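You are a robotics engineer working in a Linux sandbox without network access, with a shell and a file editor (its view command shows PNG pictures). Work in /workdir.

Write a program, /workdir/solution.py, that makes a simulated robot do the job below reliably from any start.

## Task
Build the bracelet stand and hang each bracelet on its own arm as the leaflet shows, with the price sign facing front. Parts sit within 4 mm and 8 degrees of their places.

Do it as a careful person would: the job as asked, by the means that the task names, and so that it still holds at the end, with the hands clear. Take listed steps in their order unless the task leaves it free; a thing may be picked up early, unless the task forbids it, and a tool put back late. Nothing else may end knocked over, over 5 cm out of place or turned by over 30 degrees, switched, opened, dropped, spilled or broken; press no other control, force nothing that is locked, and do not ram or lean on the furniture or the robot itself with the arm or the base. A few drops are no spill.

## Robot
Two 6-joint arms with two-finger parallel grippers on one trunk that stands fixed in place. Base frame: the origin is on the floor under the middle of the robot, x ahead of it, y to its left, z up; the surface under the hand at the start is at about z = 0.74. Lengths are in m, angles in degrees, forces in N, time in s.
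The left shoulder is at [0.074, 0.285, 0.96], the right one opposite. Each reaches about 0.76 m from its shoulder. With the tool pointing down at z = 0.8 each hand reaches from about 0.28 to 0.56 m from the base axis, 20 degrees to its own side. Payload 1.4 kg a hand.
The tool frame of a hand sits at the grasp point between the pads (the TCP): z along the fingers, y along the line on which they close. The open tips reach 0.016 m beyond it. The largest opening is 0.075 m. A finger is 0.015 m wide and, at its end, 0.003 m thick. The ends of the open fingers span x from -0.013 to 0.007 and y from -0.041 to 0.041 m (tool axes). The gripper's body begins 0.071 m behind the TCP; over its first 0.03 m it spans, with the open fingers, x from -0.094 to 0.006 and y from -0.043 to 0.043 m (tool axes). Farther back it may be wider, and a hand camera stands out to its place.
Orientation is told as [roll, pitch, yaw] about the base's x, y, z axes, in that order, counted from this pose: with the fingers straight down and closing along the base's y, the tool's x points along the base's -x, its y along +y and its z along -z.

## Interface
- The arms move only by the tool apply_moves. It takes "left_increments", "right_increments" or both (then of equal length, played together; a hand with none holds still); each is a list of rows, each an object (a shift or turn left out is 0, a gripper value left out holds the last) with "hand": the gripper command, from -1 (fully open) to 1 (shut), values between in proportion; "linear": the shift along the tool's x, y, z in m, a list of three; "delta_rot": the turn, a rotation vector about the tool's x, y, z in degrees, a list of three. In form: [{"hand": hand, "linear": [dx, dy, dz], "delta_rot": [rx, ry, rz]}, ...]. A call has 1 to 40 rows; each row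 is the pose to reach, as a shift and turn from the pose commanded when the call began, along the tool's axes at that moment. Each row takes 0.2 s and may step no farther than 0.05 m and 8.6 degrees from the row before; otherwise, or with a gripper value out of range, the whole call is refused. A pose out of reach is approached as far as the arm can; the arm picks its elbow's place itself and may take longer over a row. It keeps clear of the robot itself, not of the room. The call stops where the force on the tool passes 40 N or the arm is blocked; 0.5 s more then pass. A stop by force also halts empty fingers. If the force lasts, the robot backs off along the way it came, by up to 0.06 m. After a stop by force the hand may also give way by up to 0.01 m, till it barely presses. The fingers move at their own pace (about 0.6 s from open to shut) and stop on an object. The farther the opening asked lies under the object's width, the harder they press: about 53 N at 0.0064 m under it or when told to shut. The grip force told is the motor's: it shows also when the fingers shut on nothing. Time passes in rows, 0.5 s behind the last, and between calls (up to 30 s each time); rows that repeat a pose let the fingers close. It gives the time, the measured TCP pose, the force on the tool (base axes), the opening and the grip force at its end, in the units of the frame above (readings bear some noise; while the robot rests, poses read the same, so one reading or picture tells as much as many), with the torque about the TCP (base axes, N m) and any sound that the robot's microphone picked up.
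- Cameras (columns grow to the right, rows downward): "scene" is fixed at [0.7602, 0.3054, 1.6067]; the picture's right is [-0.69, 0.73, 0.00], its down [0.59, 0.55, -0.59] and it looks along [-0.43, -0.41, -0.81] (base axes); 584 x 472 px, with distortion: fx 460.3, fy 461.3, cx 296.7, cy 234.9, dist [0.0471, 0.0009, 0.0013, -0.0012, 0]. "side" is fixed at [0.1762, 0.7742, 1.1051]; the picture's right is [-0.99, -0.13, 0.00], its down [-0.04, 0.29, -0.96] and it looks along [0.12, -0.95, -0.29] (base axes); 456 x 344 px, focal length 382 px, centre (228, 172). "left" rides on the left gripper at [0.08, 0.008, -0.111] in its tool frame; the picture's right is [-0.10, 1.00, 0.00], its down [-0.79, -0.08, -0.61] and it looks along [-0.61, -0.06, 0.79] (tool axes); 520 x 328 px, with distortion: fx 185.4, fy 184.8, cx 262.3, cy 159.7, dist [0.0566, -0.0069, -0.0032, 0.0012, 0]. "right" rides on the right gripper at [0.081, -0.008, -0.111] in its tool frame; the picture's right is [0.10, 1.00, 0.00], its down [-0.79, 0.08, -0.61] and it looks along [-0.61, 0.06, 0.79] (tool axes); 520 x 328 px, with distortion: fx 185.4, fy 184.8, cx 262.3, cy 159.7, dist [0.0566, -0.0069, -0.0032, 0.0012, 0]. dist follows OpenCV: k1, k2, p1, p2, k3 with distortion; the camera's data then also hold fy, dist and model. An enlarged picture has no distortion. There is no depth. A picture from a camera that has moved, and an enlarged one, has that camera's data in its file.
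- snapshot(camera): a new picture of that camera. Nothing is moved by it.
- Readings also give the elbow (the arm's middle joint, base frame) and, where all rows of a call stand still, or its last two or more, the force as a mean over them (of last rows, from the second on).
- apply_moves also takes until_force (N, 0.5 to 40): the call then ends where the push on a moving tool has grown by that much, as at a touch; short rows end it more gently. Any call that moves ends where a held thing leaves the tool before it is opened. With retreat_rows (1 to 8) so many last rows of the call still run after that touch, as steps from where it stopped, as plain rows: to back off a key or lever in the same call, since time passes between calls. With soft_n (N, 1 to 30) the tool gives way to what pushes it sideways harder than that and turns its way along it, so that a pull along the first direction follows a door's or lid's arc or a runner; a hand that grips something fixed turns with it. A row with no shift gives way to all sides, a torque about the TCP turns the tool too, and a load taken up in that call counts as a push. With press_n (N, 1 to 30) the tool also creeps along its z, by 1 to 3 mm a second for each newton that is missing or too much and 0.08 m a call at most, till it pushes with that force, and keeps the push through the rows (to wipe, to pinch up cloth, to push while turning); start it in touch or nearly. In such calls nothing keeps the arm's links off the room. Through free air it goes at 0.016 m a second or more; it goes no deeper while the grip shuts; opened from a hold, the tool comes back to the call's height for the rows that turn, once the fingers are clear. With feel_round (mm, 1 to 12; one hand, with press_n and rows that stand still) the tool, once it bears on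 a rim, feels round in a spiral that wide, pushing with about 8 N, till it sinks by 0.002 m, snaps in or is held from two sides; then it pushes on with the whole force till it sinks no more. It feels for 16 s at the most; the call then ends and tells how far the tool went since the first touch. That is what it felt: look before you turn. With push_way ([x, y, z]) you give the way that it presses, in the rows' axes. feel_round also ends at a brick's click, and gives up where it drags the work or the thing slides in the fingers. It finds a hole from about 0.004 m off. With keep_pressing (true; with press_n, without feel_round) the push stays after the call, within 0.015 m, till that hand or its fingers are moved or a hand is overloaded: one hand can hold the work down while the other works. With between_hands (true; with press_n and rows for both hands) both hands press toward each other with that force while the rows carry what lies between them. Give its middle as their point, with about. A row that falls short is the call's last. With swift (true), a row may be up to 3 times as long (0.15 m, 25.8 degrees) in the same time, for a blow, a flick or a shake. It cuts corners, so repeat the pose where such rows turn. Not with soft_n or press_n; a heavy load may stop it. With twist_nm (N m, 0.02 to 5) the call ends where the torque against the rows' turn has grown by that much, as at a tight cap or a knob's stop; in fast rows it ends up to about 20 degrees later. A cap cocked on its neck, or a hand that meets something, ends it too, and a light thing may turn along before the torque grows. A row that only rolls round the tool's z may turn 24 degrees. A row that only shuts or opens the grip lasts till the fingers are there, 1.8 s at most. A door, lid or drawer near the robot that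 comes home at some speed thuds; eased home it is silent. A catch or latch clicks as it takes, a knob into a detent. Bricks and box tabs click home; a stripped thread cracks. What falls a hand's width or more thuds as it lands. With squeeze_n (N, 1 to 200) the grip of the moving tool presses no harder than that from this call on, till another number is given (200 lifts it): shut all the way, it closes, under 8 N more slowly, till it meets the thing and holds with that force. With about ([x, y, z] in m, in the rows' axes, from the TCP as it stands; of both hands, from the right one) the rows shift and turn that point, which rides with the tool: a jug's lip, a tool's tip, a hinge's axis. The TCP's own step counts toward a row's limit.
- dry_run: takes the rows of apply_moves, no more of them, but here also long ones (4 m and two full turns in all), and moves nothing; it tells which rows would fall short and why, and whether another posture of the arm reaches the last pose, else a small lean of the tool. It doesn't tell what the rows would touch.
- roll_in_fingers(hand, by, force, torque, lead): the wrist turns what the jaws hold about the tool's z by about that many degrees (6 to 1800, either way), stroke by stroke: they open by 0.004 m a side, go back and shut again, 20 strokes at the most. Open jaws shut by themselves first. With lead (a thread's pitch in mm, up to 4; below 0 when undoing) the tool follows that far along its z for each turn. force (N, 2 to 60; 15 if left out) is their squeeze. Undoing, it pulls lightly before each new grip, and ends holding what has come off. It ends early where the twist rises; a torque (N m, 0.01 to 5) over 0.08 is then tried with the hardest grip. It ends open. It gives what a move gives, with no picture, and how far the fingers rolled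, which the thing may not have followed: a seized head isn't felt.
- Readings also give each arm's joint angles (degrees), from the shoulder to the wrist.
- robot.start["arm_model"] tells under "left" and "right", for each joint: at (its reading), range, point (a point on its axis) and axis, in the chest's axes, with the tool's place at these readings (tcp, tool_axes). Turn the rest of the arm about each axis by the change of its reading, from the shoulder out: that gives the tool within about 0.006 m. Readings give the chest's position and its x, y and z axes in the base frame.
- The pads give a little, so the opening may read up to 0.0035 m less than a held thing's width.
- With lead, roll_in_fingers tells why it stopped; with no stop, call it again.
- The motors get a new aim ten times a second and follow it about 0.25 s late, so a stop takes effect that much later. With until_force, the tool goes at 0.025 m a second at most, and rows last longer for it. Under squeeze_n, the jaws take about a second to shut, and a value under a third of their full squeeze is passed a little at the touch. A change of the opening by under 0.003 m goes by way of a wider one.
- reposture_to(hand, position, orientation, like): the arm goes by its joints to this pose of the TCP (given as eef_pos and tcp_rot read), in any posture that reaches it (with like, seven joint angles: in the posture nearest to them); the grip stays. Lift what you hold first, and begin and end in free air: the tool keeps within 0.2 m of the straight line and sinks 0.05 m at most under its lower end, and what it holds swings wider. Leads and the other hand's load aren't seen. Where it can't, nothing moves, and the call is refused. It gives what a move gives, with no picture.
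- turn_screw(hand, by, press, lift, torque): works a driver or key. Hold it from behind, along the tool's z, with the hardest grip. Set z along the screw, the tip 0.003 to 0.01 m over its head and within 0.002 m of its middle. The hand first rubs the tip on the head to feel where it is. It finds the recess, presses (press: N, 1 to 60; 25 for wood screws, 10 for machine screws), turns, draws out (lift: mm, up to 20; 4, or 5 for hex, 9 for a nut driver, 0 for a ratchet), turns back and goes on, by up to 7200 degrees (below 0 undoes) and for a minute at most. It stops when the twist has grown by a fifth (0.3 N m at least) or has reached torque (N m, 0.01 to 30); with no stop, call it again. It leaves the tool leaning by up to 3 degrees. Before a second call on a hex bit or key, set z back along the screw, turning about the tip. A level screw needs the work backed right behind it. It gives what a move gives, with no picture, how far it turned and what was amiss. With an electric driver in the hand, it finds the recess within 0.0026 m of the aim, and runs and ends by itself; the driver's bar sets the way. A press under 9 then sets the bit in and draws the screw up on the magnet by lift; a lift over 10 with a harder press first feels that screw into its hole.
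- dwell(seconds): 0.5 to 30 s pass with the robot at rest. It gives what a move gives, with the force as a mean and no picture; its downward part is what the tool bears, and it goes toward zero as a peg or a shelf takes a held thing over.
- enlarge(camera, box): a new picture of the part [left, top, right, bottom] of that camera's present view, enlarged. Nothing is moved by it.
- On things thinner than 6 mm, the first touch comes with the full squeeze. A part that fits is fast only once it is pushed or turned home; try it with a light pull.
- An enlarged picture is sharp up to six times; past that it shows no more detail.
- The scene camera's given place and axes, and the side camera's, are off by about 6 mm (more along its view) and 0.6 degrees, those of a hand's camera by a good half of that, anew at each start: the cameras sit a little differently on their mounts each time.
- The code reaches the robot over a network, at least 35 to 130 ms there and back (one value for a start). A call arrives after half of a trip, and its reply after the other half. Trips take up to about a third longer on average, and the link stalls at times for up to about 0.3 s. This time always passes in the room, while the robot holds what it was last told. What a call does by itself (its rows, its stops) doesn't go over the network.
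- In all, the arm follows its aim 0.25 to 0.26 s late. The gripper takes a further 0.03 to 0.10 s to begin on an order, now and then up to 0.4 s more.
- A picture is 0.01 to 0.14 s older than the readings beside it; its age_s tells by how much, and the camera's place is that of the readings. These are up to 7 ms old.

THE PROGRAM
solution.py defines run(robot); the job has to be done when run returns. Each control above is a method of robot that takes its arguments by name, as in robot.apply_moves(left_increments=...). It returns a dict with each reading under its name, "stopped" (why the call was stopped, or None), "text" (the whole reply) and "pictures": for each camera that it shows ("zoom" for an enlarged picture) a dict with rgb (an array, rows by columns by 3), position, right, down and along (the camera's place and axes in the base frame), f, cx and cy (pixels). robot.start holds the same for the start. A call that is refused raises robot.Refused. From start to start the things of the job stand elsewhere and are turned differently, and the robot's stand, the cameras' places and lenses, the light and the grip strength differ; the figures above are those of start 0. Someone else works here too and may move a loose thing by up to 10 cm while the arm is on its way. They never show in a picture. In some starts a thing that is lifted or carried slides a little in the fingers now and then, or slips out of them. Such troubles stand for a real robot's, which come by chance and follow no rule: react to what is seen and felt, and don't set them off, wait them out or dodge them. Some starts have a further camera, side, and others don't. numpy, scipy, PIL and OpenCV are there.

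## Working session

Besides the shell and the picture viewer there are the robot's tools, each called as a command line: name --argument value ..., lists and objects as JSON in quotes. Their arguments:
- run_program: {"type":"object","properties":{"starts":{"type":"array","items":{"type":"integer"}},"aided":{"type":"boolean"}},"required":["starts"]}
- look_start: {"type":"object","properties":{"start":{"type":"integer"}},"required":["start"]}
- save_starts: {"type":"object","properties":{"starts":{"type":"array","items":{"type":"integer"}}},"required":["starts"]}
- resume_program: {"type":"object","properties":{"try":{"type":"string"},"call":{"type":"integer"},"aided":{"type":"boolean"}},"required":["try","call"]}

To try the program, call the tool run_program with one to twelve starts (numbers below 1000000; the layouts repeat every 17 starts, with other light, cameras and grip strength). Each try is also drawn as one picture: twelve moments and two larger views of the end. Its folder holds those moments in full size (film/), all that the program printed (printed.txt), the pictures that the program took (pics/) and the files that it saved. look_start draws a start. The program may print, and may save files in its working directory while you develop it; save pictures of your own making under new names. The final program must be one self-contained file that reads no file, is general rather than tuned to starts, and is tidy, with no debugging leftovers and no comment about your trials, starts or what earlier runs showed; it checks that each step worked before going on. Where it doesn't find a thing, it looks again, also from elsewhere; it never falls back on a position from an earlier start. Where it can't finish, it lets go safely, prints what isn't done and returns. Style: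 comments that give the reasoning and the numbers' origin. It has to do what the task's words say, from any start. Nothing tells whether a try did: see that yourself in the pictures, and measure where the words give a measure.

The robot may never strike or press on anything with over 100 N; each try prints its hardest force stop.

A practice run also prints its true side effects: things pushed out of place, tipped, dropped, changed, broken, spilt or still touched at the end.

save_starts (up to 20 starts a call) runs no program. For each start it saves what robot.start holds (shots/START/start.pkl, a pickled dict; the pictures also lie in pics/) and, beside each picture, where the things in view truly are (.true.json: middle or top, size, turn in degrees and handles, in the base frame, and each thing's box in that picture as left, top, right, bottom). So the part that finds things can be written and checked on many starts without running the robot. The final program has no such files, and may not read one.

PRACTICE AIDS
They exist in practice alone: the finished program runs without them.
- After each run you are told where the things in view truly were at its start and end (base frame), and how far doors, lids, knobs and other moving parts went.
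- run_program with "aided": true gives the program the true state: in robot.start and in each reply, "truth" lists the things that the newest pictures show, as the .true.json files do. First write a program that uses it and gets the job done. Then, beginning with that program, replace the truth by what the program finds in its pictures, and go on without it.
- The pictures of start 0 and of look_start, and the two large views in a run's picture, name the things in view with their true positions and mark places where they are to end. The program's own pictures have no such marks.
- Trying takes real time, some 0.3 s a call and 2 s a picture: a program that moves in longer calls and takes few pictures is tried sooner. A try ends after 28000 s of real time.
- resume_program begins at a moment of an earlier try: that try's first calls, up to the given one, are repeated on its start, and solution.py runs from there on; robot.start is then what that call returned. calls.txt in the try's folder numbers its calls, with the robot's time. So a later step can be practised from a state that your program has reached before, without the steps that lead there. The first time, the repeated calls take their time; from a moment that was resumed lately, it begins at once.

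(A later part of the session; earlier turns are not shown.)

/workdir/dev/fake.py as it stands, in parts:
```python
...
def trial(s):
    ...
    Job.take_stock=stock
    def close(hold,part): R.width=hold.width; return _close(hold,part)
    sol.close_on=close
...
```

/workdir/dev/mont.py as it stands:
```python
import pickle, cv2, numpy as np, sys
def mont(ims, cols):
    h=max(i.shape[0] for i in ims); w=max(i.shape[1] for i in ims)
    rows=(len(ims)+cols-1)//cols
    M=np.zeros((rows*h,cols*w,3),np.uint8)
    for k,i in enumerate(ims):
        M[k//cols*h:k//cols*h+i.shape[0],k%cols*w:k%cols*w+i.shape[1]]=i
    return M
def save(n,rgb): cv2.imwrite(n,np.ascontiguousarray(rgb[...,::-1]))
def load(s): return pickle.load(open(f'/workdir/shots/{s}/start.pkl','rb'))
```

```bash
cd /workdir/dev; sed -i 's/def close(hold,part): R.width=hold.width; return _close(hold,part)/def close(hold,part,*a): R.width=hold.width; return _close(hold,part,*a)/' fake.py; export OMP_NUM_THREADS=1 OPENBLAS_NUM_THREADS=1; (timeout 500 python fake.py 1 7 > /tmp/o1 2>&1 &  timeout 500 python fake.py 0 2 > /tmp/o2 2>&1; wait); cat /tmp/o1 /tmp/o2
```

```text
1  | undone 0 calls 211 dry 3 t 790 cpu 66
7  | undone 0 calls 206 dry 5 t 727 cpu 21
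0 drag[0.04 0.   0.  ] | undone 0 calls 234 dry 20 t 870 cpu 36
2  | undone 0 calls 229 dry 18 t 890 cpu 25
```

run_program --starts '[131,132,133,134,135,136,137,138,139,140,141,142]' --aided true

```text
start 131: the program ran to its end; ended at 753 s after 296 calls; force stops 0; side effects: w stand bar is still touched; picture: runs/040_start131/film.png
truly, at the start (base frame, m): stand base middle [0.418, -0.097, 0.753], turned -86.0 degrees; short post middle [0.75, -0.299, 0.785], turned 102.0 degrees; linen bracelet bar middle [0.488, 0.134, 0.756], turned -101.0 degrees; medium post middle [0.543, -0.28, 0.818], turned -81.0 degrees; linen bracelet bar middle [0.449, 0.31, 0.756], turned -175.0 degrees; tall post middle [0.565, -0.419, 0.846], turned -81.0 degrees; linen bracelet bar middle [0.603, 0.119, 0.756], turned -93.0 degrees; red stone bracelet middle [0.313, -0.401, 0.786], turned -91.0 degrees; orange stone bracelet middle [0.334, 0.145, 0.786], turned -105.0 degrees; green stone bracelet middle [0.348, 0.198, 0.786], turned -105.0 degrees; black stone bracelet middle [0.315, -0.291, 0.786], turned -91.0 degrees; blue stone bracelet middle [0.314, -0.346, 0.786], turned -91.0 degrees; pink stone bracelet middle [0.318, 0.089, 0.786], turned -105.0 degrees; bracelet price sign middle [0.48, -0.321, 0.779], turned -81.0 degrees; ring cone middle [0.484, -0.525, 0.776], turned -177.0 degrees; bracelet holder middle [0.333, 0.144, 0.754], turned -105.0 degrees
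truly, at the end (base frame, m): stand base middle [0.418, -0.097, 0.753], turned -86.0 degrees; short post middle [0.373, -0.1, 0.793], turned 3.0 degrees; linen bracelet bar middle [0.522, -0.09, 0.946], turned -86.0 degrees; medium post middle [0.448, -0.095, 0.82], turned -86.0 degrees; linen bracelet bar middle [0.449, 0.31, 0.756], turned -175.0 degrees; tall post middle [0.522, -0.09, 0.848], turned -86.0 degrees; linen bracelet bar middle [0.485, -0.047, 0.814], turned -89.0 degrees; red stone bracelet middle [0.313, -0.401, 0.786], turned -91.0 degrees; orange stone bracelet middle [0.334, 0.145, 0.786], turned -105.0 degrees; green stone bracelet middle [0.348, 0.198, 0.786], turned -105.0 degrees; black stone bracelet middle [0.315, -0.291, 0.786], turned -91.0 degrees; blue stone bracelet middle [0.314, -0.346, 0.786], turned -91.0 degrees; pink stone bracelet middle [0.318, 0.089, 0.786], turned -105.0 degrees; bracelet price sign middle [0.48, -0.321, 0.779], turned -81.0 degrees; ring cone middle [0.484, -0.525, 0.776], turned -177.0 degrees; bracelet holder middle [0.333, 0.144, 0.754], turned -105.0 degrees
truth: BAD bar [-45.2 116.3 -22. ] -3 BAD bar [ 0.3 75.2 55. ] 0 BAD cone [376.6 145. -14. ] 0
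tall:40 medium:30 [c120 p27 right arm: DROP short post] short:43 [c200 p50 left arm: DROP bar] bar:46 [c292 p82 left arm: no free way] [c292 p82 left arm: no free way] [c292 p82 left arm: no free way] [c292 p82 left arm: no free way] [c292 p82 left arm: no free way] [c292 p82 left arm: no free way] [c292 p82 left arm: no free way] | calls 295 cpu 73 real 654

start 132: the program ran to its end; ended at 1419 s after 585 calls; force stops 0; side effects: none; picture: runs/040_start132/film.png
truly, at the start (base frame, m): stand base middle [0.327, -0.083, 0.753], turned 88.0 degrees; short post middle [0.357, -0.271, 0.785], turned -35.0 degrees; linen bracelet bar middle [0.521, -0.009, 0.756], turned -91.0 degrees; medium post middle [0.517, -0.264, 0.818], turned -99.0 degrees; linen bracelet bar middle [0.422, 0.247, 0.756], turned 77.0 degrees; tall post middle [0.495, -0.403, 0.846], turned -99.0 degrees; linen bracelet bar middle [0.518, 0.2, 0.756], turned -103.0 degrees; red stone bracelet middle [0.284, -0.378, 0.786], turned -84.0 degrees; orange stone bracelet middle [0.296, 0.202, 0.786], turned -93.0 degrees; green stone bracelet middle [0.298, 0.257, 0.786], turned -93.0 degrees; black stone bracelet middle [0.272, -0.269, 0.786], turned -84.0 degrees; blue stone bracelet middle [0.278, -0.324, 0.786], turned -84.0 degrees; pink stone bracelet middle [0.293, 0.144, 0.786], turned -93.0 degrees; bracelet price sign middle [0.445, -0.283, 0.779], turned -99.0 degrees; ring cone middle [0.193, -0.32, 0.776], turned 113.0 degrees; bracelet holder middle [0.296, 0.2, 0.754], turned -93.0 degrees
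truly, at the end (base frame, m): stand base middle [0.327, -0.084, 0.753], turned 88.0 degrees; short post middle [0.372, -0.085, 0.793], turned 87.0 degrees; linen bracelet bar middle [0.372, -0.085, 0.836], turned -93.0 degrees; medium post middle [0.297, -0.082, 0.82], turned 178.0 degrees; linen bracelet bar middle [0.222, -0.08, 0.946], turned -93.0 degrees; tall post middle [0.222, -0.08, 0.848], turned -3.0 degrees; linen bracelet bar middle [0.297, -0.083, 0.891], turned 87.0 degrees; red stone bracelet middle [0.284, -0.378, 0.786], turned -84.0 degrees; orange stone bracelet middle [0.296, 0.202, 0.786], turned -93.0 degrees; green stone bracelet middle [0.298, 0.257, 0.786], turned -93.0 degrees; black stone bracelet middle [0.272, -0.269, 0.786], turned -84.0 degrees; blue stone bracelet middle [0.278, -0.324, 0.786], turned -84.0 degrees; pink stone bracelet middle [0.293, 0.144, 0.786], turned -93.0 degrees; bracelet price sign middle [0.445, -0.283, 0.779], turned -99.0 degrees; ring cone middle [0.437, -0.033, 0.79], turned 9.0 degrees; bracelet holder middle [0.278, -0.325, 0.754], turned -84.0 degrees
truth:
[c48 p4 right arm: DROP short post] short:45 [c136 p26 right arm: stopped in row 26 (right hand): the held thing left the tool; the commanded pose is now the measured one] [c177 p30 right arm: stopped in row 14 (right hand): the held thing left the tool; the commanded pose is now the measured one] medium:52 tall:41 bar:40 bar:33 [c389 p99 left arm: DROP bar] [c439 p107 the left arm would meet the robot's body] bar:48 [c518 p130 the right arm would meet the robot's body] cone:34 | calls 584 cpu 75 real 1164

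start 133: the program ran to its end; ended at 2184 s after 727 calls; force stops 0; side effects: none; picture: runs/040_start133/film.png
truly, at the start (base frame, m): stand base middle [0.428, 0.012, 0.753], turned -91.0 degrees; short post middle [0.289, -0.167, 0.785], turned 82.0 degrees; linen bracelet bar middle [0.479, 0.239, 0.756], turned -76.0 degrees; medium post middle [0.699, -0.147, 0.818], turned -91.0 degrees; linen bracelet bar middle [0.587, 0.237, 0.756], turned 105.0 degrees; tall post middle [0.696, -0.287, 0.846], turned -91.0 degrees; linen bracelet bar middle [0.522, 0.391, 0.756], turned -170.0 degrees; red stone bracelet middle [0.379, -0.331, 0.786], turned -106.0 degrees; orange stone bracelet middle [0.356, 0.222, 0.786], turned -111.0 degrees; green stone bracelet middle [0.375, 0.273, 0.786], turned -111.0 degrees; black stone bracelet middle [0.41, -0.225, 0.786], turned -106.0 degrees; blue stone bracelet middle [0.394, -0.278, 0.786], turned -106.0 degrees; pink stone bracelet middle [0.335, 0.168, 0.786], turned -111.0 degrees; bracelet price sign middle [0.63, -0.176, 0.779], turned -91.0 degrees; ring cone middle [0.464, -0.152, 0.776], turned -134.0 degrees; bracelet holder middle [0.355, 0.221, 0.754], turned -111.0 degrees
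truly, at the end (base frame, m): stand base middle [0.428, 0.012, 0.753], turned -91.0 degrees; short post middle [0.383, 0.013, 0.793], turned 179.0 degrees; linen bracelet bar middle [0.458, 0.012, 0.891], turned -91.0 degrees; medium post middle [0.458, 0.012, 0.82], turned -91.0 degrees; linen bracelet bar middle [0.533, 0.01, 0.946], turned 88.0 degrees; tall post middle [0.533, 0.01, 0.848], turned -92.0 degrees; linen bracelet bar middle [0.383, 0.013, 0.836], turned 90.0 degrees; red stone bracelet middle [0.379, -0.331, 0.786], turned -106.0 degrees; orange stone bracelet middle [0.362, 0.219, 0.786], turned -109.0 degrees; green stone bracelet middle [0.38, 0.267, 0.786], turned -109.0 degrees; black stone bracelet middle [0.41, -0.225, 0.786], turned -106.0 degrees; blue stone bracelet middle [0.394, -0.278, 0.786], turned -106.0 degrees; pink stone bracelet middle [0.343, 0.164, 0.786], turned -109.0 degrees; bracelet price sign middle [0.64, -0.178, 0.779], turned -100.0 degrees; ring cone middle [0.053, -0.176, 0.057], turned 128.0 degrees; bracelet holder middle [0.394, -0.279, 0.754], turned -106.0 degrees
truth: BAD cone [ 139.5 -262.7 -733. ] 0
tall:38 [c87 p17 right arm: DROP medium post] medium:44 short:37 bar:37 [c246 p64 left arm: DROP bar] bar:44 bar:76 [c424 p120 left arm: DROP cone] [c478 p131 the cone is not in its place] [c529 p140 the cone is not in its place] [c584 p151 the cone is not in its place] [c639 p164 the cone is not between the fingers] SKIP | calls 726 cpu 335 real 1977

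start 134: the program ran to its end; ended at 1113 s after 449 calls; force stops 0; side effects: none; picture: runs/040_start134/film.png
truly, at the start (base frame, m): stand base middle [0.333, 0.029, 0.753], turned -87.0 degrees; short post middle [0.295, -0.398, 0.785], turned 15.0 degrees; linen bracelet bar middle [0.381, 0.245, 0.756], turned -70.0 degrees; medium post middle [0.468, -0.158, 0.818], turned -84.0 degrees; linen bracelet bar middle [0.545, 0.038, 0.756], turned 93.0 degrees; tall post middle [0.483, -0.297, 0.846], turned -84.0 degrees; linen bracelet bar middle [0.287, 0.379, 0.756], turned -170.0 degrees; red stone bracelet middle [0.257, -0.273, 0.786], turned -116.0 degrees; orange stone bracelet middle [0.275, 0.236, 0.786], turned -90.0 degrees; green stone bracelet middle [0.275, 0.291, 0.786], turned -90.0 degrees; black stone bracelet middle [0.305, -0.174, 0.786], turned -116.0 degrees; blue stone bracelet middle [0.281, -0.224, 0.786], turned -116.0 degrees; pink stone bracelet middle [0.275, 0.179, 0.786], turned -90.0 degrees; bracelet price sign middle [0.403, -0.195, 0.779], turned -84.0 degrees; ring cone middle [0.559, -0.321, 0.776], turned 145.0 degrees; bracelet holder middle [0.275, 0.235, 0.754], turned -90.0 degrees
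truly, at the end (base frame, m): stand base middle [0.333, 0.029, 0.753], turned -87.0 degrees; short post middle [0.288, 0.026, 0.793], turned -177.0 degrees; linen bracelet bar middle [0.363, 0.03, 0.891], turned -86.0 degrees; medium post middle [0.363, 0.03, 0.82], turned -86.0 degrees; linen bracelet bar middle [0.438, 0.035, 0.946], turned 94.0 degrees; tall post middle [0.438, 0.035, 0.848], turned -87.0 degrees; linen bracelet bar middle [0.288, 0.026, 0.836], turned 93.0 degrees; red stone bracelet middle [0.257, -0.273, 0.786], turned -116.0 degrees; orange stone bracelet middle [0.275, 0.236, 0.786], turned -90.0 degrees; green stone bracelet middle [0.275, 0.291, 0.786], turned -90.0 degrees; black stone bracelet middle [0.305, -0.174, 0.786], turned -116.0 degrees; blue stone bracelet middle [0.281, -0.224, 0.786], turned -116.0 degrees; pink stone bracelet middle [0.275, 0.179, 0.786], turned -90.0 degrees; bracelet price sign middle [0.403, -0.195, 0.779], turned -84.0 degrees; ring cone middle [0.228, -0.032, 0.79], turned 138.0 degrees; bracelet holder middle [0.275, 0.235, 0.754], turned -90.0 degrees
truth:
tall:27 [c77 p16 right arm: DROP medium post] medium:29 short:34 [c176 p42 left arm: DROP bar] bar:73 bar:35 bar:40 [c360 p109 right arm: DROP cone] cone:42 | calls 448 cpu 53 real 895

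start 135: the program ran to its end; ended at 2176 s after 740 calls; force stops 0; side effects: w stand cone on the floor; w stand bar was dropped, not set down; w stand post tall was dropped, not set down; w stand bar was dropped, not set down; picture: runs/040_start135/film.png
truly, at the start (base frame, m): stand base middle [0.533, -0.117, 0.753], turned -94.0 degrees; short post middle [0.34, -0.203, 0.785], turned -34.0 degrees; linen bracelet bar middle [0.5, 0.184, 0.756], turned -90.0 degrees; medium post middle [0.623, -0.303, 0.818], turned -70.0 degrees; linen bracelet bar middle [0.569, 0.15, 0.756], turned -84.0 degrees; tall post middle [0.671, -0.435, 0.846], turned -70.0 degrees; linen bracelet bar middle [0.641, 0.103, 0.756], turned -89.0 degrees; red stone bracelet middle [0.451, -0.386, 0.786], turned -74.0 degrees; orange stone bracelet middle [0.384, 0.116, 0.786], turned -108.0 degrees; green stone bracelet middle [0.401, 0.168, 0.786], turned -108.0 degrees; black stone bracelet middle [0.42, -0.281, 0.786], turned -74.0 degrees; blue stone bracelet middle [0.436, -0.334, 0.786], turned -74.0 degrees; pink stone bracelet middle [0.367, 0.061, 0.786], turned -108.0 degrees; bracelet price sign middle [0.569, -0.355, 0.779], turned -70.0 degrees; ring cone middle [0.336, -0.435, 0.776], turned 98.0 degrees; bracelet holder middle [0.436, -0.335, 0.754], turned -74.0 degrees
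truly, at the end (base frame, m): stand base middle [0.533, -0.117, 0.753], turned -94.0 degrees; short post middle [0.488, -0.114, 0.793], turned -4.0 degrees; linen bracelet bar middle [0.488, -0.114, 0.836], turned -94.0 degrees; medium post middle [0.563, -0.119, 0.82], turned -94.0 degrees; linen bracelet bar middle [0.563, -0.119, 0.891], turned -94.0 degrees; tall post middle [0.637, -0.124, 0.848], turned -93.0 degrees; linen bracelet bar middle [0.637, -0.124, 0.946], turned -93.0 degrees; red stone bracelet middle [0.451, -0.386, 0.786], turned -74.0 degrees; orange stone bracelet middle [0.384, 0.116, 0.786], turned -108.0 degrees; green stone bracelet middle [0.401, 0.168, 0.786], turned -108.0 degrees; black stone bracelet middle [0.42, -0.281, 0.786], turned -74.0 degrees; blue stone bracelet middle [0.436, -0.334, 0.786], turned -74.0 degrees; pink stone bracelet middle [0.367, 0.061, 0.786], turned -108.0 degrees; bracelet price sign middle [0.569, -0.355, 0.779], turned -70.0 degrees; ring cone middle [0.345, -0.312, 0.015], turned -100.0 degrees; bracelet holder middle [0.436, -0.335, 0.754], turned -74.0 degrees
truth: BAD cone [ 152.6 -64.9 -775. ] 0
[c49 p4 right arm: DROP tall post] tall:40 medium:30 short:35 [c213 p56 right arm: DROP bar] bar:82 bar:46 [c384 p113 left arm: DROP bar] bar:47 [c477 p138 right arm: DROP cone] [c529 p150 the cone is not in its place] [c571 p156 the cone has no grasp that brings it to its place] [c607 p163 the cone has no grasp that brings it to its place] [c655 p173 the cone is not in its place] SKIP | calls 739 cpu 365 real 1856

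start 136: the program ran to its end; ended at 1563 s after 619 calls; force stops 0; side effects: none; picture: runs/040_start136/film.png
truly, at the start (base frame, m): stand base middle [0.278, -0.158, 0.753], turned -104.0 degrees; short post middle [0.593, -0.492, 0.785], turned 150.0 degrees; linen bracelet bar middle [0.361, 0.088, 0.756], turned -60.0 degrees; medium post middle [0.394, -0.343, 0.818], turned -91.0 degrees; linen bracelet bar middle [0.381, 0.259, 0.756], turned -1.0 degrees; tall post middle [0.39, -0.483, 0.846], turned -91.0 degrees; linen bracelet bar middle [0.498, -0.082, 0.756], turned 93.0 degrees; red stone bracelet middle [0.231, -0.444, 0.786], turned -91.0 degrees; orange stone bracelet middle [0.228, 0.093, 0.786], turned -77.0 degrees; green stone bracelet middle [0.215, 0.146, 0.786], turned -77.0 degrees; black stone bracelet middle [0.232, -0.334, 0.786], turned -91.0 degrees; blue stone bracelet middle [0.232, -0.389, 0.786], turned -91.0 degrees; pink stone bracelet middle [0.241, 0.037, 0.786], turned -77.0 degrees; bracelet price sign middle [0.325, -0.372, 0.779], turned -91.0 degrees; ring cone middle [0.336, -0.548, 0.776], turned 177.0 degrees; bracelet holder middle [0.228, 0.091, 0.754], turned -77.0 degrees
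truly, at the end (base frame, m): stand base middle [0.311, -0.155, 0.753], turned -105.0 degrees; short post middle [0.268, -0.143, 0.793], turned -105.0 degrees; linen bracelet bar middle [0.268, -0.143, 0.836], turned 75.0 degrees; medium post middle [0.34, -0.163, 0.82], turned 165.0 degrees; linen bracelet bar middle [0.34, -0.163, 0.891], turned -105.0 degrees; tall post middle [0.413, -0.183, 0.848], turned 165.0 degrees; linen bracelet bar middle [0.413, -0.182, 0.946], turned 75.0 degrees; red stone bracelet middle [0.231, -0.444, 0.786], turned -91.0 degrees; orange stone bracelet middle [0.228, 0.093, 0.786], turned -77.0 degrees; green stone bracelet middle [0.215, 0.146, 0.786], turned -77.0 degrees; black stone bracelet middle [0.232, -0.334, 0.786], turned -91.0 degrees; blue stone bracelet middle [0.232, -0.389, 0.786], turned -91.0 degrees; pink stone bracelet middle [0.241, 0.037, 0.786], turned -77.0 degrees; bracelet price sign middle [0.325, -0.372, 0.779], turned -91.0 degrees; ring cone middle [0.193, -0.179, 0.79], turned -93.0 degrees; bracelet holder middle [0.232, -0.39, 0.754], turned -91.0 degrees
truth:
[c49 p4 right arm: DROP tall post] tall:43 [c132 p25 right arm: DROP medium post] medium:45 short:46 [c279 p58 right arm: DROP bar] bar:49 [c367 p86 left arm: DROP bar] bar:60 bar:42 [c506 p133 right arm: DROP cone] cone:62 | calls 618 cpu 83 real 1271

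start 137: the program ran to its end; ended at 1228 s after 484 calls; force stops 0; side effects: none; picture: runs/040_start137/film.png
truly, at the start (base frame, m): stand base middle [0.476, 0.041, 0.753], turned 87.0 degrees; short post middle [0.292, -0.088, 0.785], turned 7.0 degrees; linen bracelet bar middle [0.465, 0.258, 0.756], turned -93.0 degrees; medium post middle [0.602, -0.174, 0.818], turned -75.0 degrees; linen bracelet bar middle [0.527, 0.256, 0.756], turned 93.0 degrees; tall post middle [0.638, -0.31, 0.846], turned -75.0 degrees; linen bracelet bar middle [0.606, 0.28, 0.756], turned -75.0 degrees; red stone bracelet middle [0.439, -0.23, 0.786], turned -78.0 degrees; orange stone bracelet middle [0.372, 0.323, 0.786], turned -77.0 degrees; green stone bracelet middle [0.359, 0.377, 0.786], turned -77.0 degrees; black stone bracelet middle [0.417, -0.122, 0.786], turned -78.0 degrees; blue stone bracelet middle [0.428, -0.176, 0.786], turned -78.0 degrees; pink stone bracelet middle [0.385, 0.267, 0.786], turned -77.0 degrees; bracelet price sign middle [0.544, -0.221, 0.779], turned -75.0 degrees; ring cone middle [0.28, -0.269, 0.776], turned 105.0 degrees; bracelet holder middle [0.372, 0.322, 0.754], turned -77.0 degrees
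truly, at the end (base frame, m): stand base middle [0.476, 0.041, 0.753], turned 87.0 degrees; short post middle [0.521, 0.038, 0.793], turned 86.0 degrees; linen bracelet bar middle [0.371, 0.047, 0.946], turned -93.0 degrees; medium post middle [0.446, 0.043, 0.82], turned -4.0 degrees; linen bracelet bar middle [0.446, 0.043, 0.891], turned 86.0 degrees; tall post middle [0.371, 0.047, 0.848], turned -3.0 degrees; linen bracelet bar middle [0.521, 0.039, 0.836], turned -93.0 degrees; red stone bracelet middle [0.439, -0.23, 0.786], turned -78.0 degrees; orange stone bracelet middle [0.372, 0.323, 0.786], turned -77.0 degrees; green stone bracelet middle [0.359, 0.377, 0.786], turned -77.0 degrees; black stone bracelet middle [0.417, -0.122, 0.786], turned -78.0 degrees; blue stone bracelet middle [0.428, -0.176, 0.786], turned -78.0 degrees; pink stone bracelet middle [0.385, 0.267, 0.786], turned -77.0 degrees; bracelet price sign middle [0.544, -0.221, 0.779], turned -75.0 degrees; ring cone middle [0.587, 0.089, 0.79], turned -141.0 degrees; bracelet holder middle [0.372, 0.322, 0.754], turned -77.0 degrees
truth:
short:28 [c79 p15 right arm: DROP medium post] medium:35 tall:39 [c187 p44 left arm: DROP bar] bar:56 bar:36 [c313 p80 left arm: DROP bar] bar:47 [c397 p104 left arm: DROP cone] cone:41 | calls 483 cpu 77 real 987

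start 138: the program ran to its end; ended at 1006 s after 419 calls; force stops 0; side effects: none; picture: runs/040_start138/film.png
truly, at the start (base frame, m): stand base middle [0.311, -0.024, 0.753], turned -90.0 degrees; short post middle [0.347, -0.238, 0.785], turned -173.0 degrees; linen bracelet bar middle [0.398, 0.225, 0.756], turned -86.0 degrees; medium post middle [0.522, -0.231, 0.818], turned -93.0 degrees; linen bracelet bar middle [0.539, 0.028, 0.756], turned 93.0 degrees; tall post middle [0.514, -0.371, 0.846], turned -93.0 degrees; linen bracelet bar middle [0.471, 0.207, 0.756], turned 96.0 degrees; red stone bracelet middle [0.236, -0.369, 0.786], turned -78.0 degrees; orange stone bracelet middle [0.246, 0.222, 0.786], turned -89.0 degrees; green stone bracelet middle [0.245, 0.277, 0.786], turned -89.0 degrees; black stone bracelet middle [0.212, -0.262, 0.786], turned -78.0 degrees; blue stone bracelet middle [0.224, -0.315, 0.786], turned -78.0 degrees; pink stone bracelet middle [0.247, 0.165, 0.786], turned -89.0 degrees; bracelet price sign middle [0.452, -0.257, 0.779], turned -93.0 degrees; ring cone middle [0.596, -0.202, 0.776], turned 135.0 degrees; bracelet holder middle [0.246, 0.221, 0.754], turned -89.0 degrees
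truly, at the end (base frame, m): stand base middle [0.311, -0.024, 0.753], turned -90.0 degrees; short post middle [0.266, -0.024, 0.793], turned -90.0 degrees; linen bracelet bar middle [0.341, -0.024, 0.891], turned -90.0 degrees; medium post middle [0.341, -0.024, 0.82], turned -90.0 degrees; linen bracelet bar middle [0.416, -0.025, 0.946], turned 90.0 degrees; tall post middle [0.416, -0.025, 0.848], turned -90.0 degrees; linen bracelet bar middle [0.266, -0.024, 0.836], turned 90.0 degrees; red stone bracelet middle [0.236, -0.369, 0.786], turned -78.0 degrees; orange stone bracelet middle [0.246, 0.222, 0.786], turned -89.0 degrees; green stone bracelet middle [0.245, 0.277, 0.786], turned -89.0 degrees; black stone bracelet middle [0.212, -0.262, 0.786], turned -78.0 degrees; blue stone bracelet middle [0.224, -0.315, 0.786], turned -78.0 degrees; pink stone bracelet middle [0.247, 0.165, 0.786], turned -89.0 degrees; bracelet price sign middle [0.452, -0.257, 0.779], turned -93.0 degrees; ring cone middle [0.203, -0.078, 0.79], turned 129.0 degrees; bracelet holder middle [0.224, -0.317, 0.754], turned -78.0 degrees
truth:
tall:33 medium:35 short:31 bar:36 [c182 p57 left arm: stopped in row 16 (left hand): the held thing left the tool; the commanded pose is now the measured one] bar:28 [c210 p70 the bar has not been found] bar:43 [c298 p94 right arm: DROP cone] cone:56 | calls 418 cpu 48 real 841

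start 139: the program ran to its end; ended at 1779 s after 686 calls; force stops 0; side effects: none; picture: runs/040_start139/film.png
truly, at the start (base frame, m): stand base middle [0.349, -0.124, 0.753], turned -96.0 degrees; short post middle [0.666, -0.325, 0.785], turned -137.0 degrees; linen bracelet bar middle [0.399, 0.131, 0.756], turned -90.0 degrees; medium post middle [0.469, -0.301, 0.818], turned -97.0 degrees; linen bracelet bar middle [0.452, 0.212, 0.756], turned 92.0 degrees; tall post middle [0.451, -0.44, 0.846], turned -97.0 degrees; linen bracelet bar middle [0.517, 0.218, 0.756], turned -88.0 degrees; red stone bracelet middle [0.258, -0.402, 0.786], turned -87.0 degrees; orange stone bracelet middle [0.268, 0.095, 0.786], turned -81.0 degrees; green stone bracelet middle [0.259, 0.149, 0.786], turned -81.0 degrees; black stone bracelet middle [0.252, -0.292, 0.786], turned -87.0 degrees; blue stone bracelet middle [0.255, -0.347, 0.786], turned -87.0 degrees; pink stone bracelet middle [0.278, 0.038, 0.786], turned -81.0 degrees; bracelet price sign middle [0.397, -0.322, 0.779], turned -97.0 degrees; ring cone middle [0.595, -0.289, 0.776], turned -143.0 degrees; bracelet holder middle [0.268, 0.094, 0.754], turned -81.0 degrees
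truly, at the end (base frame, m): stand base middle [0.349, -0.124, 0.753], turned -96.0 degrees; short post middle [0.304, -0.12, 0.793], turned -6.0 degrees; linen bracelet bar middle [0.304, -0.12, 0.836], turned -97.0 degrees; medium post middle [0.378, -0.127, 0.82], turned -96.0 degrees; linen bracelet bar middle [0.453, -0.135, 0.946], turned 85.0 degrees; tall post middle [0.453, -0.135, 0.848], turned -95.0 degrees; linen bracelet bar middle [0.378, -0.127, 0.891], turned -96.0 degrees; red stone bracelet middle [0.258, -0.402, 0.786], turned -87.0 degrees; orange stone bracelet middle [0.268, 0.095, 0.786], turned -81.0 degrees; green stone bracelet middle [0.259, 0.149, 0.786], turned -81.0 degrees; black stone bracelet middle [0.252, -0.292, 0.786], turned -87.0 degrees; blue stone bracelet middle [0.255, -0.347, 0.786], turned -87.0 degrees; pink stone bracelet middle [0.278, 0.038, 0.786], turned -81.0 degrees; bracelet price sign middle [0.397, -0.322, 0.779], turned -97.0 degrees; ring cone middle [0.236, -0.168, 0.79], turned 148.0 degrees; bracelet holder middle [0.255, -0.349, 0.754], turned -87.0 degrees
truth:
[c50 p4 right arm: DROP tall post] tall:28 [c122 p19 right arm: DROP medium post] medium:47 short:31 [c259 p58 right arm: DROP bar] [c318 p68 left arm: DROP bar] bar:69 [c430 p100 left arm: no free way] bar:35 bar:37 [c518 p130 right arm: DROP cone] [c559 p134 right arm: stopped in row 17 (right hand): the held thing left the tool; the commanded pose is now the measured one] cone:61 | calls 685 cpu 90 real 1366

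start 140: the program ran to its end; ended at 1190 s after 477 calls; force stops 0; side effects: none; picture: runs/040_start140/film.png
truly, at the start (base frame, m): stand base middle [0.373, -0.04, 0.753], turned -98.0 degrees; short post middle [0.592, -0.12, 0.785], turned 94.0 degrees; linen bracelet bar middle [0.423, 0.193, 0.756], turned -88.0 degrees; medium post middle [0.553, -0.271, 0.818], turned -103.0 degrees; linen bracelet bar middle [0.492, 0.222, 0.756], turned -82.0 degrees; tall post middle [0.521, -0.407, 0.846], turned -103.0 degrees; linen bracelet bar middle [0.591, 0.087, 0.756], turned -88.0 degrees; red stone bracelet middle [0.336, -0.367, 0.786], turned -68.0 degrees; orange stone bracelet middle [0.319, 0.223, 0.786], turned -70.0 degrees; green stone bracelet middle [0.3, 0.275, 0.786], turned -70.0 degrees; black stone bracelet middle [0.294, -0.265, 0.786], turned -68.0 degrees; blue stone bracelet middle [0.315, -0.316, 0.786], turned -68.0 degrees; pink stone bracelet middle [0.338, 0.169, 0.786], turned -70.0 degrees; bracelet price sign middle [0.48, -0.284, 0.779], turned -103.0 degrees; ring cone middle [0.64, -0.279, 0.776], turned 77.0 degrees; bracelet holder middle [0.315, -0.317, 0.754], turned -68.0 degrees
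truly, at the end (base frame, m): stand base middle [0.373, -0.04, 0.753], turned -98.0 degrees; short post middle [0.328, -0.034, 0.793], turned 172.0 degrees; linen bracelet bar middle [0.328, -0.034, 0.836], turned 82.0 degrees; medium post middle [0.403, -0.044, 0.82], turned -99.0 degrees; linen bracelet bar middle [0.403, -0.045, 0.891], turned -99.0 degrees; tall post middle [0.477, -0.055, 0.848], turned -98.0 degrees; linen bracelet bar middle [0.477, -0.055, 0.946], turned -98.0 degrees; red stone bracelet middle [0.336, -0.367, 0.786], turned -68.0 degrees; orange stone bracelet middle [0.319, 0.223, 0.786], turned -70.0 degrees; green stone bracelet middle [0.3, 0.275, 0.786], turned -70.0 degrees; black stone bracelet middle [0.294, -0.265, 0.786], turned -68.0 degrees; blue stone bracelet middle [0.315, -0.316, 0.786], turned -68.0 degrees; pink stone bracelet middle [0.338, 0.169, 0.786], turned -70.0 degrees; bracelet price sign middle [0.48, -0.284, 0.779], turned -103.0 degrees; ring cone middle [0.258, -0.079, 0.79], turned -24.0 degrees; bracelet holder middle [0.315, -0.317, 0.754], turned -68.0 degrees
truth:
tall:31 medium:29 short:29 [c138 p39 left arm: DROP bar] bar:49 bar:37 [c267 p79 left arm: DROP bar] bar:49 [c359 p102 right arm: DROP cone] cone:56 | calls 476 cpu 56 real 959

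start 141: the program ran to its end; ended at 2961 s after 1002 calls; force stops 0; side effects: w stand bar on the floor; w stand bar is still touched; picture: runs/040_start141/film.png
truly, at the start (base frame, m): stand base middle [0.476, -0.159, 0.753], turned -83.0 degrees; short post middle [0.46, -0.317, 0.785], turned -179.0 degrees; linen bracelet bar middle [0.45, 0.086, 0.756], turned -97.0 degrees; medium post middle [0.59, -0.361, 0.818], turned -86.0 degrees; linen bracelet bar middle [0.534, 0.106, 0.756], turned -88.0 degrees; tall post middle [0.601, -0.501, 0.846], turned -86.0 degrees; linen bracelet bar middle [0.617, 0.105, 0.756], turned -89.0 degrees; red stone bracelet middle [0.353, -0.43, 0.786], turned -108.0 degrees; orange stone bracelet middle [0.336, 0.08, 0.786], turned -70.0 degrees; green stone bracelet middle [0.317, 0.132, 0.786], turned -70.0 degrees; black stone bracelet middle [0.386, -0.326, 0.786], turned -108.0 degrees; blue stone bracelet middle [0.37, -0.378, 0.786], turned -108.0 degrees; pink stone bracelet middle [0.356, 0.026, 0.786], turned -70.0 degrees; bracelet price sign middle [0.525, -0.396, 0.779], turned -86.0 degrees; ring cone middle [0.635, -0.418, 0.776], turned 85.0 degrees; bracelet holder middle [0.369, -0.379, 0.754], turned -108.0 degrees
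truly, at the end (base frame, m): stand base middle [0.476, -0.159, 0.753], turned -83.0 degrees; short post middle [0.432, -0.164, 0.793], turned -83.0 degrees; linen bracelet bar middle [0.504, -0.158, 0.909], turned -83.0 degrees; medium post middle [0.506, -0.155, 0.82], turned -83.0 degrees; linen bracelet bar middle [0.581, -0.146, 0.946], turned 97.0 degrees; tall post middle [0.581, -0.146, 0.848], turned -83.0 degrees; linen bracelet bar middle [0.171, -0.236, 0.021], turned 26.0 degrees; red stone bracelet middle [0.352, -0.43, 0.786], turned -106.0 degrees; orange stone bracelet middle [0.336, 0.08, 0.786], turned -70.0 degrees; green stone bracelet middle [0.317, 0.132, 0.786], turned -70.0 degrees; black stone bracelet middle [0.381, -0.324, 0.786], turned -106.0 degrees; blue stone bracelet middle [0.367, -0.378, 0.786], turned -106.0 degrees; pink stone bracelet middle [0.356, 0.026, 0.786], turned -70.0 degrees; bracelet price sign middle [0.525, -0.396, 0.779], turned -86.0 degrees; ring cone middle [0.635, -0.418, 0.776], turned 85.0 degrees; bracelet holder middle [0.367, -0.379, 0.754], turned -106.0 degrees
cap
truth: BAD bar [ 2.4 73.9 73. ] 0 BAD bar [ 2.4 -1.1 18. ] 0 BAD cone [221.4 235.3 -14. ] 0
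tall:35 medium:28 [c111 p28 right arm: DROP short post] short:82 [c245 p63 right arm: DROP bar] [c280 p69 the bar is not in its place] bar:73 [c407 p110 left arm: DROP bar] [c448 p119 the bar is not between the fingers] [c498 p133 the bar is not in its place] [c546 p144 the bar has no grasp that brings it to its place] [c620 p173 the bar has no grasp that brings it to its place] SKIP [c673 p185 right arm: DROP bar] [c885 p242 the bar does not enter its joint] | calls 1001 cpu 259 real 2813

start 142: the program ran to its end; ended at 1182 s after 477 calls; force stops 0; side effects: none; picture: runs/040_start142/film.png
truly, at the start (base frame, m): stand base middle [0.317, -0.002, 0.753], turned -89.0 degrees; short post middle [0.324, -0.321, 0.785], turned -62.0 degrees; linen bracelet bar middle [0.56, 0.147, 0.756], turned 92.0 degrees; medium post middle [0.628, -0.18, 0.818], turned -112.0 degrees; linen bracelet bar middle [0.353, 0.204, 0.756], turned -82.0 degrees; tall post middle [0.574, -0.309, 0.846], turned -112.0 degrees; linen bracelet bar middle [0.503, 0.147, 0.756], turned -91.0 degrees; red stone bracelet middle [0.216, -0.279, 0.786], turned -101.0 degrees; orange stone bracelet middle [0.24, 0.239, 0.786], turned -90.0 degrees; green stone bracelet middle [0.24, 0.294, 0.786], turned -90.0 degrees; black stone bracelet middle [0.237, -0.171, 0.786], turned -101.0 degrees; blue stone bracelet middle [0.226, -0.225, 0.786], turned -101.0 degrees; pink stone bracelet middle [0.241, 0.181, 0.786], turned -90.0 degrees; bracelet price sign middle [0.553, -0.181, 0.779], turned -112.0 degrees; ring cone middle [0.551, -0.098, 0.776], turned -109.0 degrees; bracelet holder middle [0.24, 0.238, 0.754], turned -90.0 degrees
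truly, at the end (base frame, m): stand base middle [0.317, -0.002, 0.753], turned -89.0 degrees; short post middle [0.272, -0.002, 0.793], turned 91.0 degrees; linen bracelet bar middle [0.422, 0.0, 0.946], turned 91.0 degrees; medium post middle [0.347, -0.001, 0.82], turned 1.0 degrees; linen bracelet bar middle [0.272, -0.002, 0.836], turned -89.0 degrees; tall post middle [0.422, 0.0, 0.848], turned 91.0 degrees; linen bracelet bar middle [0.347, -0.001, 0.891], turned -89.0 degrees; red stone bracelet middle [0.216, -0.279, 0.786], turned -101.0 degrees; orange stone bracelet middle [0.24, 0.239, 0.786], turned -90.0 degrees; green stone bracelet middle [0.24, 0.294, 0.786], turned -90.0 degrees; black stone bracelet middle [0.237, -0.171, 0.786], turned -101.0 degrees; blue stone bracelet middle [0.226, -0.225, 0.786], turned -101.0 degrees; pink stone bracelet middle [0.241, 0.181, 0.786], turned -90.0 degrees; bracelet price sign middle [0.553, -0.181, 0.779], turned -112.0 degrees; ring cone middle [0.209, -0.058, 0.79], turned 169.0 degrees; bracelet holder middle [0.24, 0.238, 0.754], turned -90.0 degrees
truth:
[c50 p4 right arm: DROP tall post] tall:41 medium:36 short:37 bar:30 bar:36 [c269 p78 left arm: DROP bar] bar:41 [c364 p105 left arm: DROP cone] cone:58 | calls 476 cpu 64 real 970
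```

```bash
cd /workdir; cat dev/lg.sh; bash dev/lg.sh 040_start131 245 296 170
```

```text
#!/bin/bash
# lg.sh RUN from to  : condensed log between two call numbers
grep -v '^  slide\|wiggled\|nudge\|^  >>.*dry_run.*every\|pushed\|offset\|doubt\|RECOVER\|along' /workdir/runs/$1*/log.txt | awk -v a=$2 -v b=$3 '{ if (match($0,/(^| )c[0-9]+ /)) {s=substr($0,RSTART,RLENGTH); gsub(/[ c]/,"",s); c=s+0} else if ($1=="checkpoint") c=$2+0; if (c>=a && c<=b && $1!="checkpoint") print }' | cut -c1-${4:-125}
  p59 c246 right f215 bar True 0.95/0.85/154 moved 1.3/0.2 
plug c246 t628 cpu45 right cost 0.1 at [40.6  0.3 19.8] bar
  p60 c250 right f214 bar True 0.96/0.90/159 moved 0.4/0.3 +1/1
  p61 c251 right f191 tall post True 0.97/0.92/169 moved 0.2/0.1; bar True 0.97/0.92/143 moved 0.1/0.1 +1/1
  p62 c253 right f662 bar True 0.91/0.70/373 moved 1.1/0.3; tall post True 0.98/0.96/248 moved 1.8/0.2 +1/1
  p63 c254 scene f2920 bar True 0.99/0.98/258 moved 1.8/0.2; tall post True 0.98/0.96/121 moved 1.2/0.1 +1/1
  p64 c256 right f661 bar True 0.93/0.77/375 moved 0.1/0.0; tall post False 0.00/0.00/0 moved 0.1/0.0 +0/1
  p65 c257 right f212 bar True 0.97/0.94/158 moved 0.8/0.2 +1/1
  p66 c258 right f191 tall post True 0.99/0.96/164 moved 0.5/0.0 +2/2
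  p67 c259 right f653 bar True 0.96/0.91/370 moved 0.7/0.3; tall post True 0.94/0.90/275 moved 0.7/0.1 +1/1
  p68 c260 scene f2920 bar True 0.99/0.97/272 moved 0.2/0.3; tall post True 0.98/0.96/117 moved 0.3/0.1 +1/1
   lowered [ 0.3 -0.6 12.5]
  p69 c264 right f646 bar True 0.91/0.73/368 moved 0.1/0.2; tall post True 1.00/1.00/62 moved 1.0/0.1 +1/1
  p70 c265 scene f2920 bar True 1.00/0.98/263 moved 0.8/0.3; tall post True 0.98/0.97/58 moved 0.5/0.0 +1/1
  p71 c268 right f263 bar True 0.97/0.92/207 moved 2.0/0.6 +2/2
DONE bar 46 [ 0.1  0.2 -0.6  0.7  0.1 -0.4]
find_socket c268 t667 cpu46 bar
  p72 c269 scene f2625 bar True 1.00/1.00/212 moved 0.2/0.1 
   side scene 0.97 3
go_and_see c269 t667 cpu46 right
  p73 c272 right f191 bar True 0.92/0.83/124 moved 2.9/0.7 +2/3
  p74 c273 right f444 bar True 0.94/0.91/260 moved 0.5/0.3 
   side right 0.98 2
go_and_see c273 t677 cpu46 right
  p75 c275 right f191 bar True 0.90/0.80/99 moved 2.7/0.5 +3/3
  p76 c276 right f461 bar True 0.97/0.96/233 moved 1.2/0.2 
go_and_see c278 t693 cpu47 left
  p77 c281 left f191 bar True 0.98/0.93/132 moved 4.4/0.5 +3/3
  p78 c282 left f463 bar True 0.98/0.91/289 moved 0.4/0.2 
   side left 1.02 1
pick c282 t704 cpu47 left cost 2.0 at [-56.4   0.   56.6] bar
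  p79 c284 left f191 bar True 0.96/0.91/85 moved 4.1/0.4 +3/3
  p80 c286 left f389 bar True 0.99/0.98/148 moved 1.6/0.2 +3/3
  p81 c288 left f352 bar True 0.99/0.97/123 moved 1.2/0.1 +3/3
  p82 c292 left f308 bar True 1.00/1.00/77 moved 0.7/0.2 +3/3
plug c292 t726 cpu48 left cost 0.0 at [-57.3   0.2  56.2] bar
Trying again: left arm: no free way
plug c292 t726 cpu50 left cost 0.0 at [-57.3   0.2  56.2] bar
Trying again: left arm: no free way
Trying again: left arm: no free way
Trying again: left arm: no free way
Trying again: left arm: no free way
Trying again: left arm: no free way
Trying again: left arm: no free way
Trying again: left arm: no free way
set_down c292 t726 cpu64 left
  p83 c293 left f308 bar True 0.99/0.95/77 moved 0.2/0.1 +3/3
set_down c293 t726 cpu68 left
  p84 c294 left f308 bar True 1.00/1.00/76 moved 0.1/0.1 +3/3
set_down c294 t726 cpu70 left
  p85 c295 left f308 bar True 1.00/1.00/76 moved 0.1/0.0 +3/3
Not in place: bar, bar, cone
truth: BAD bar [-45.2 116.3 -22. ] -3 BAD bar [ 0.3 75.2 55. ] 0 BAD cone [376.6 145. -14. ] 0
tall:40 medium:30 [c120 p27 right arm: DROP short post] short:43 [c200 p50 left arm: DROP bar] bar:46 [c292 p82 left arm: no free way] [c292 p82 left arm: no free way] [c
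```

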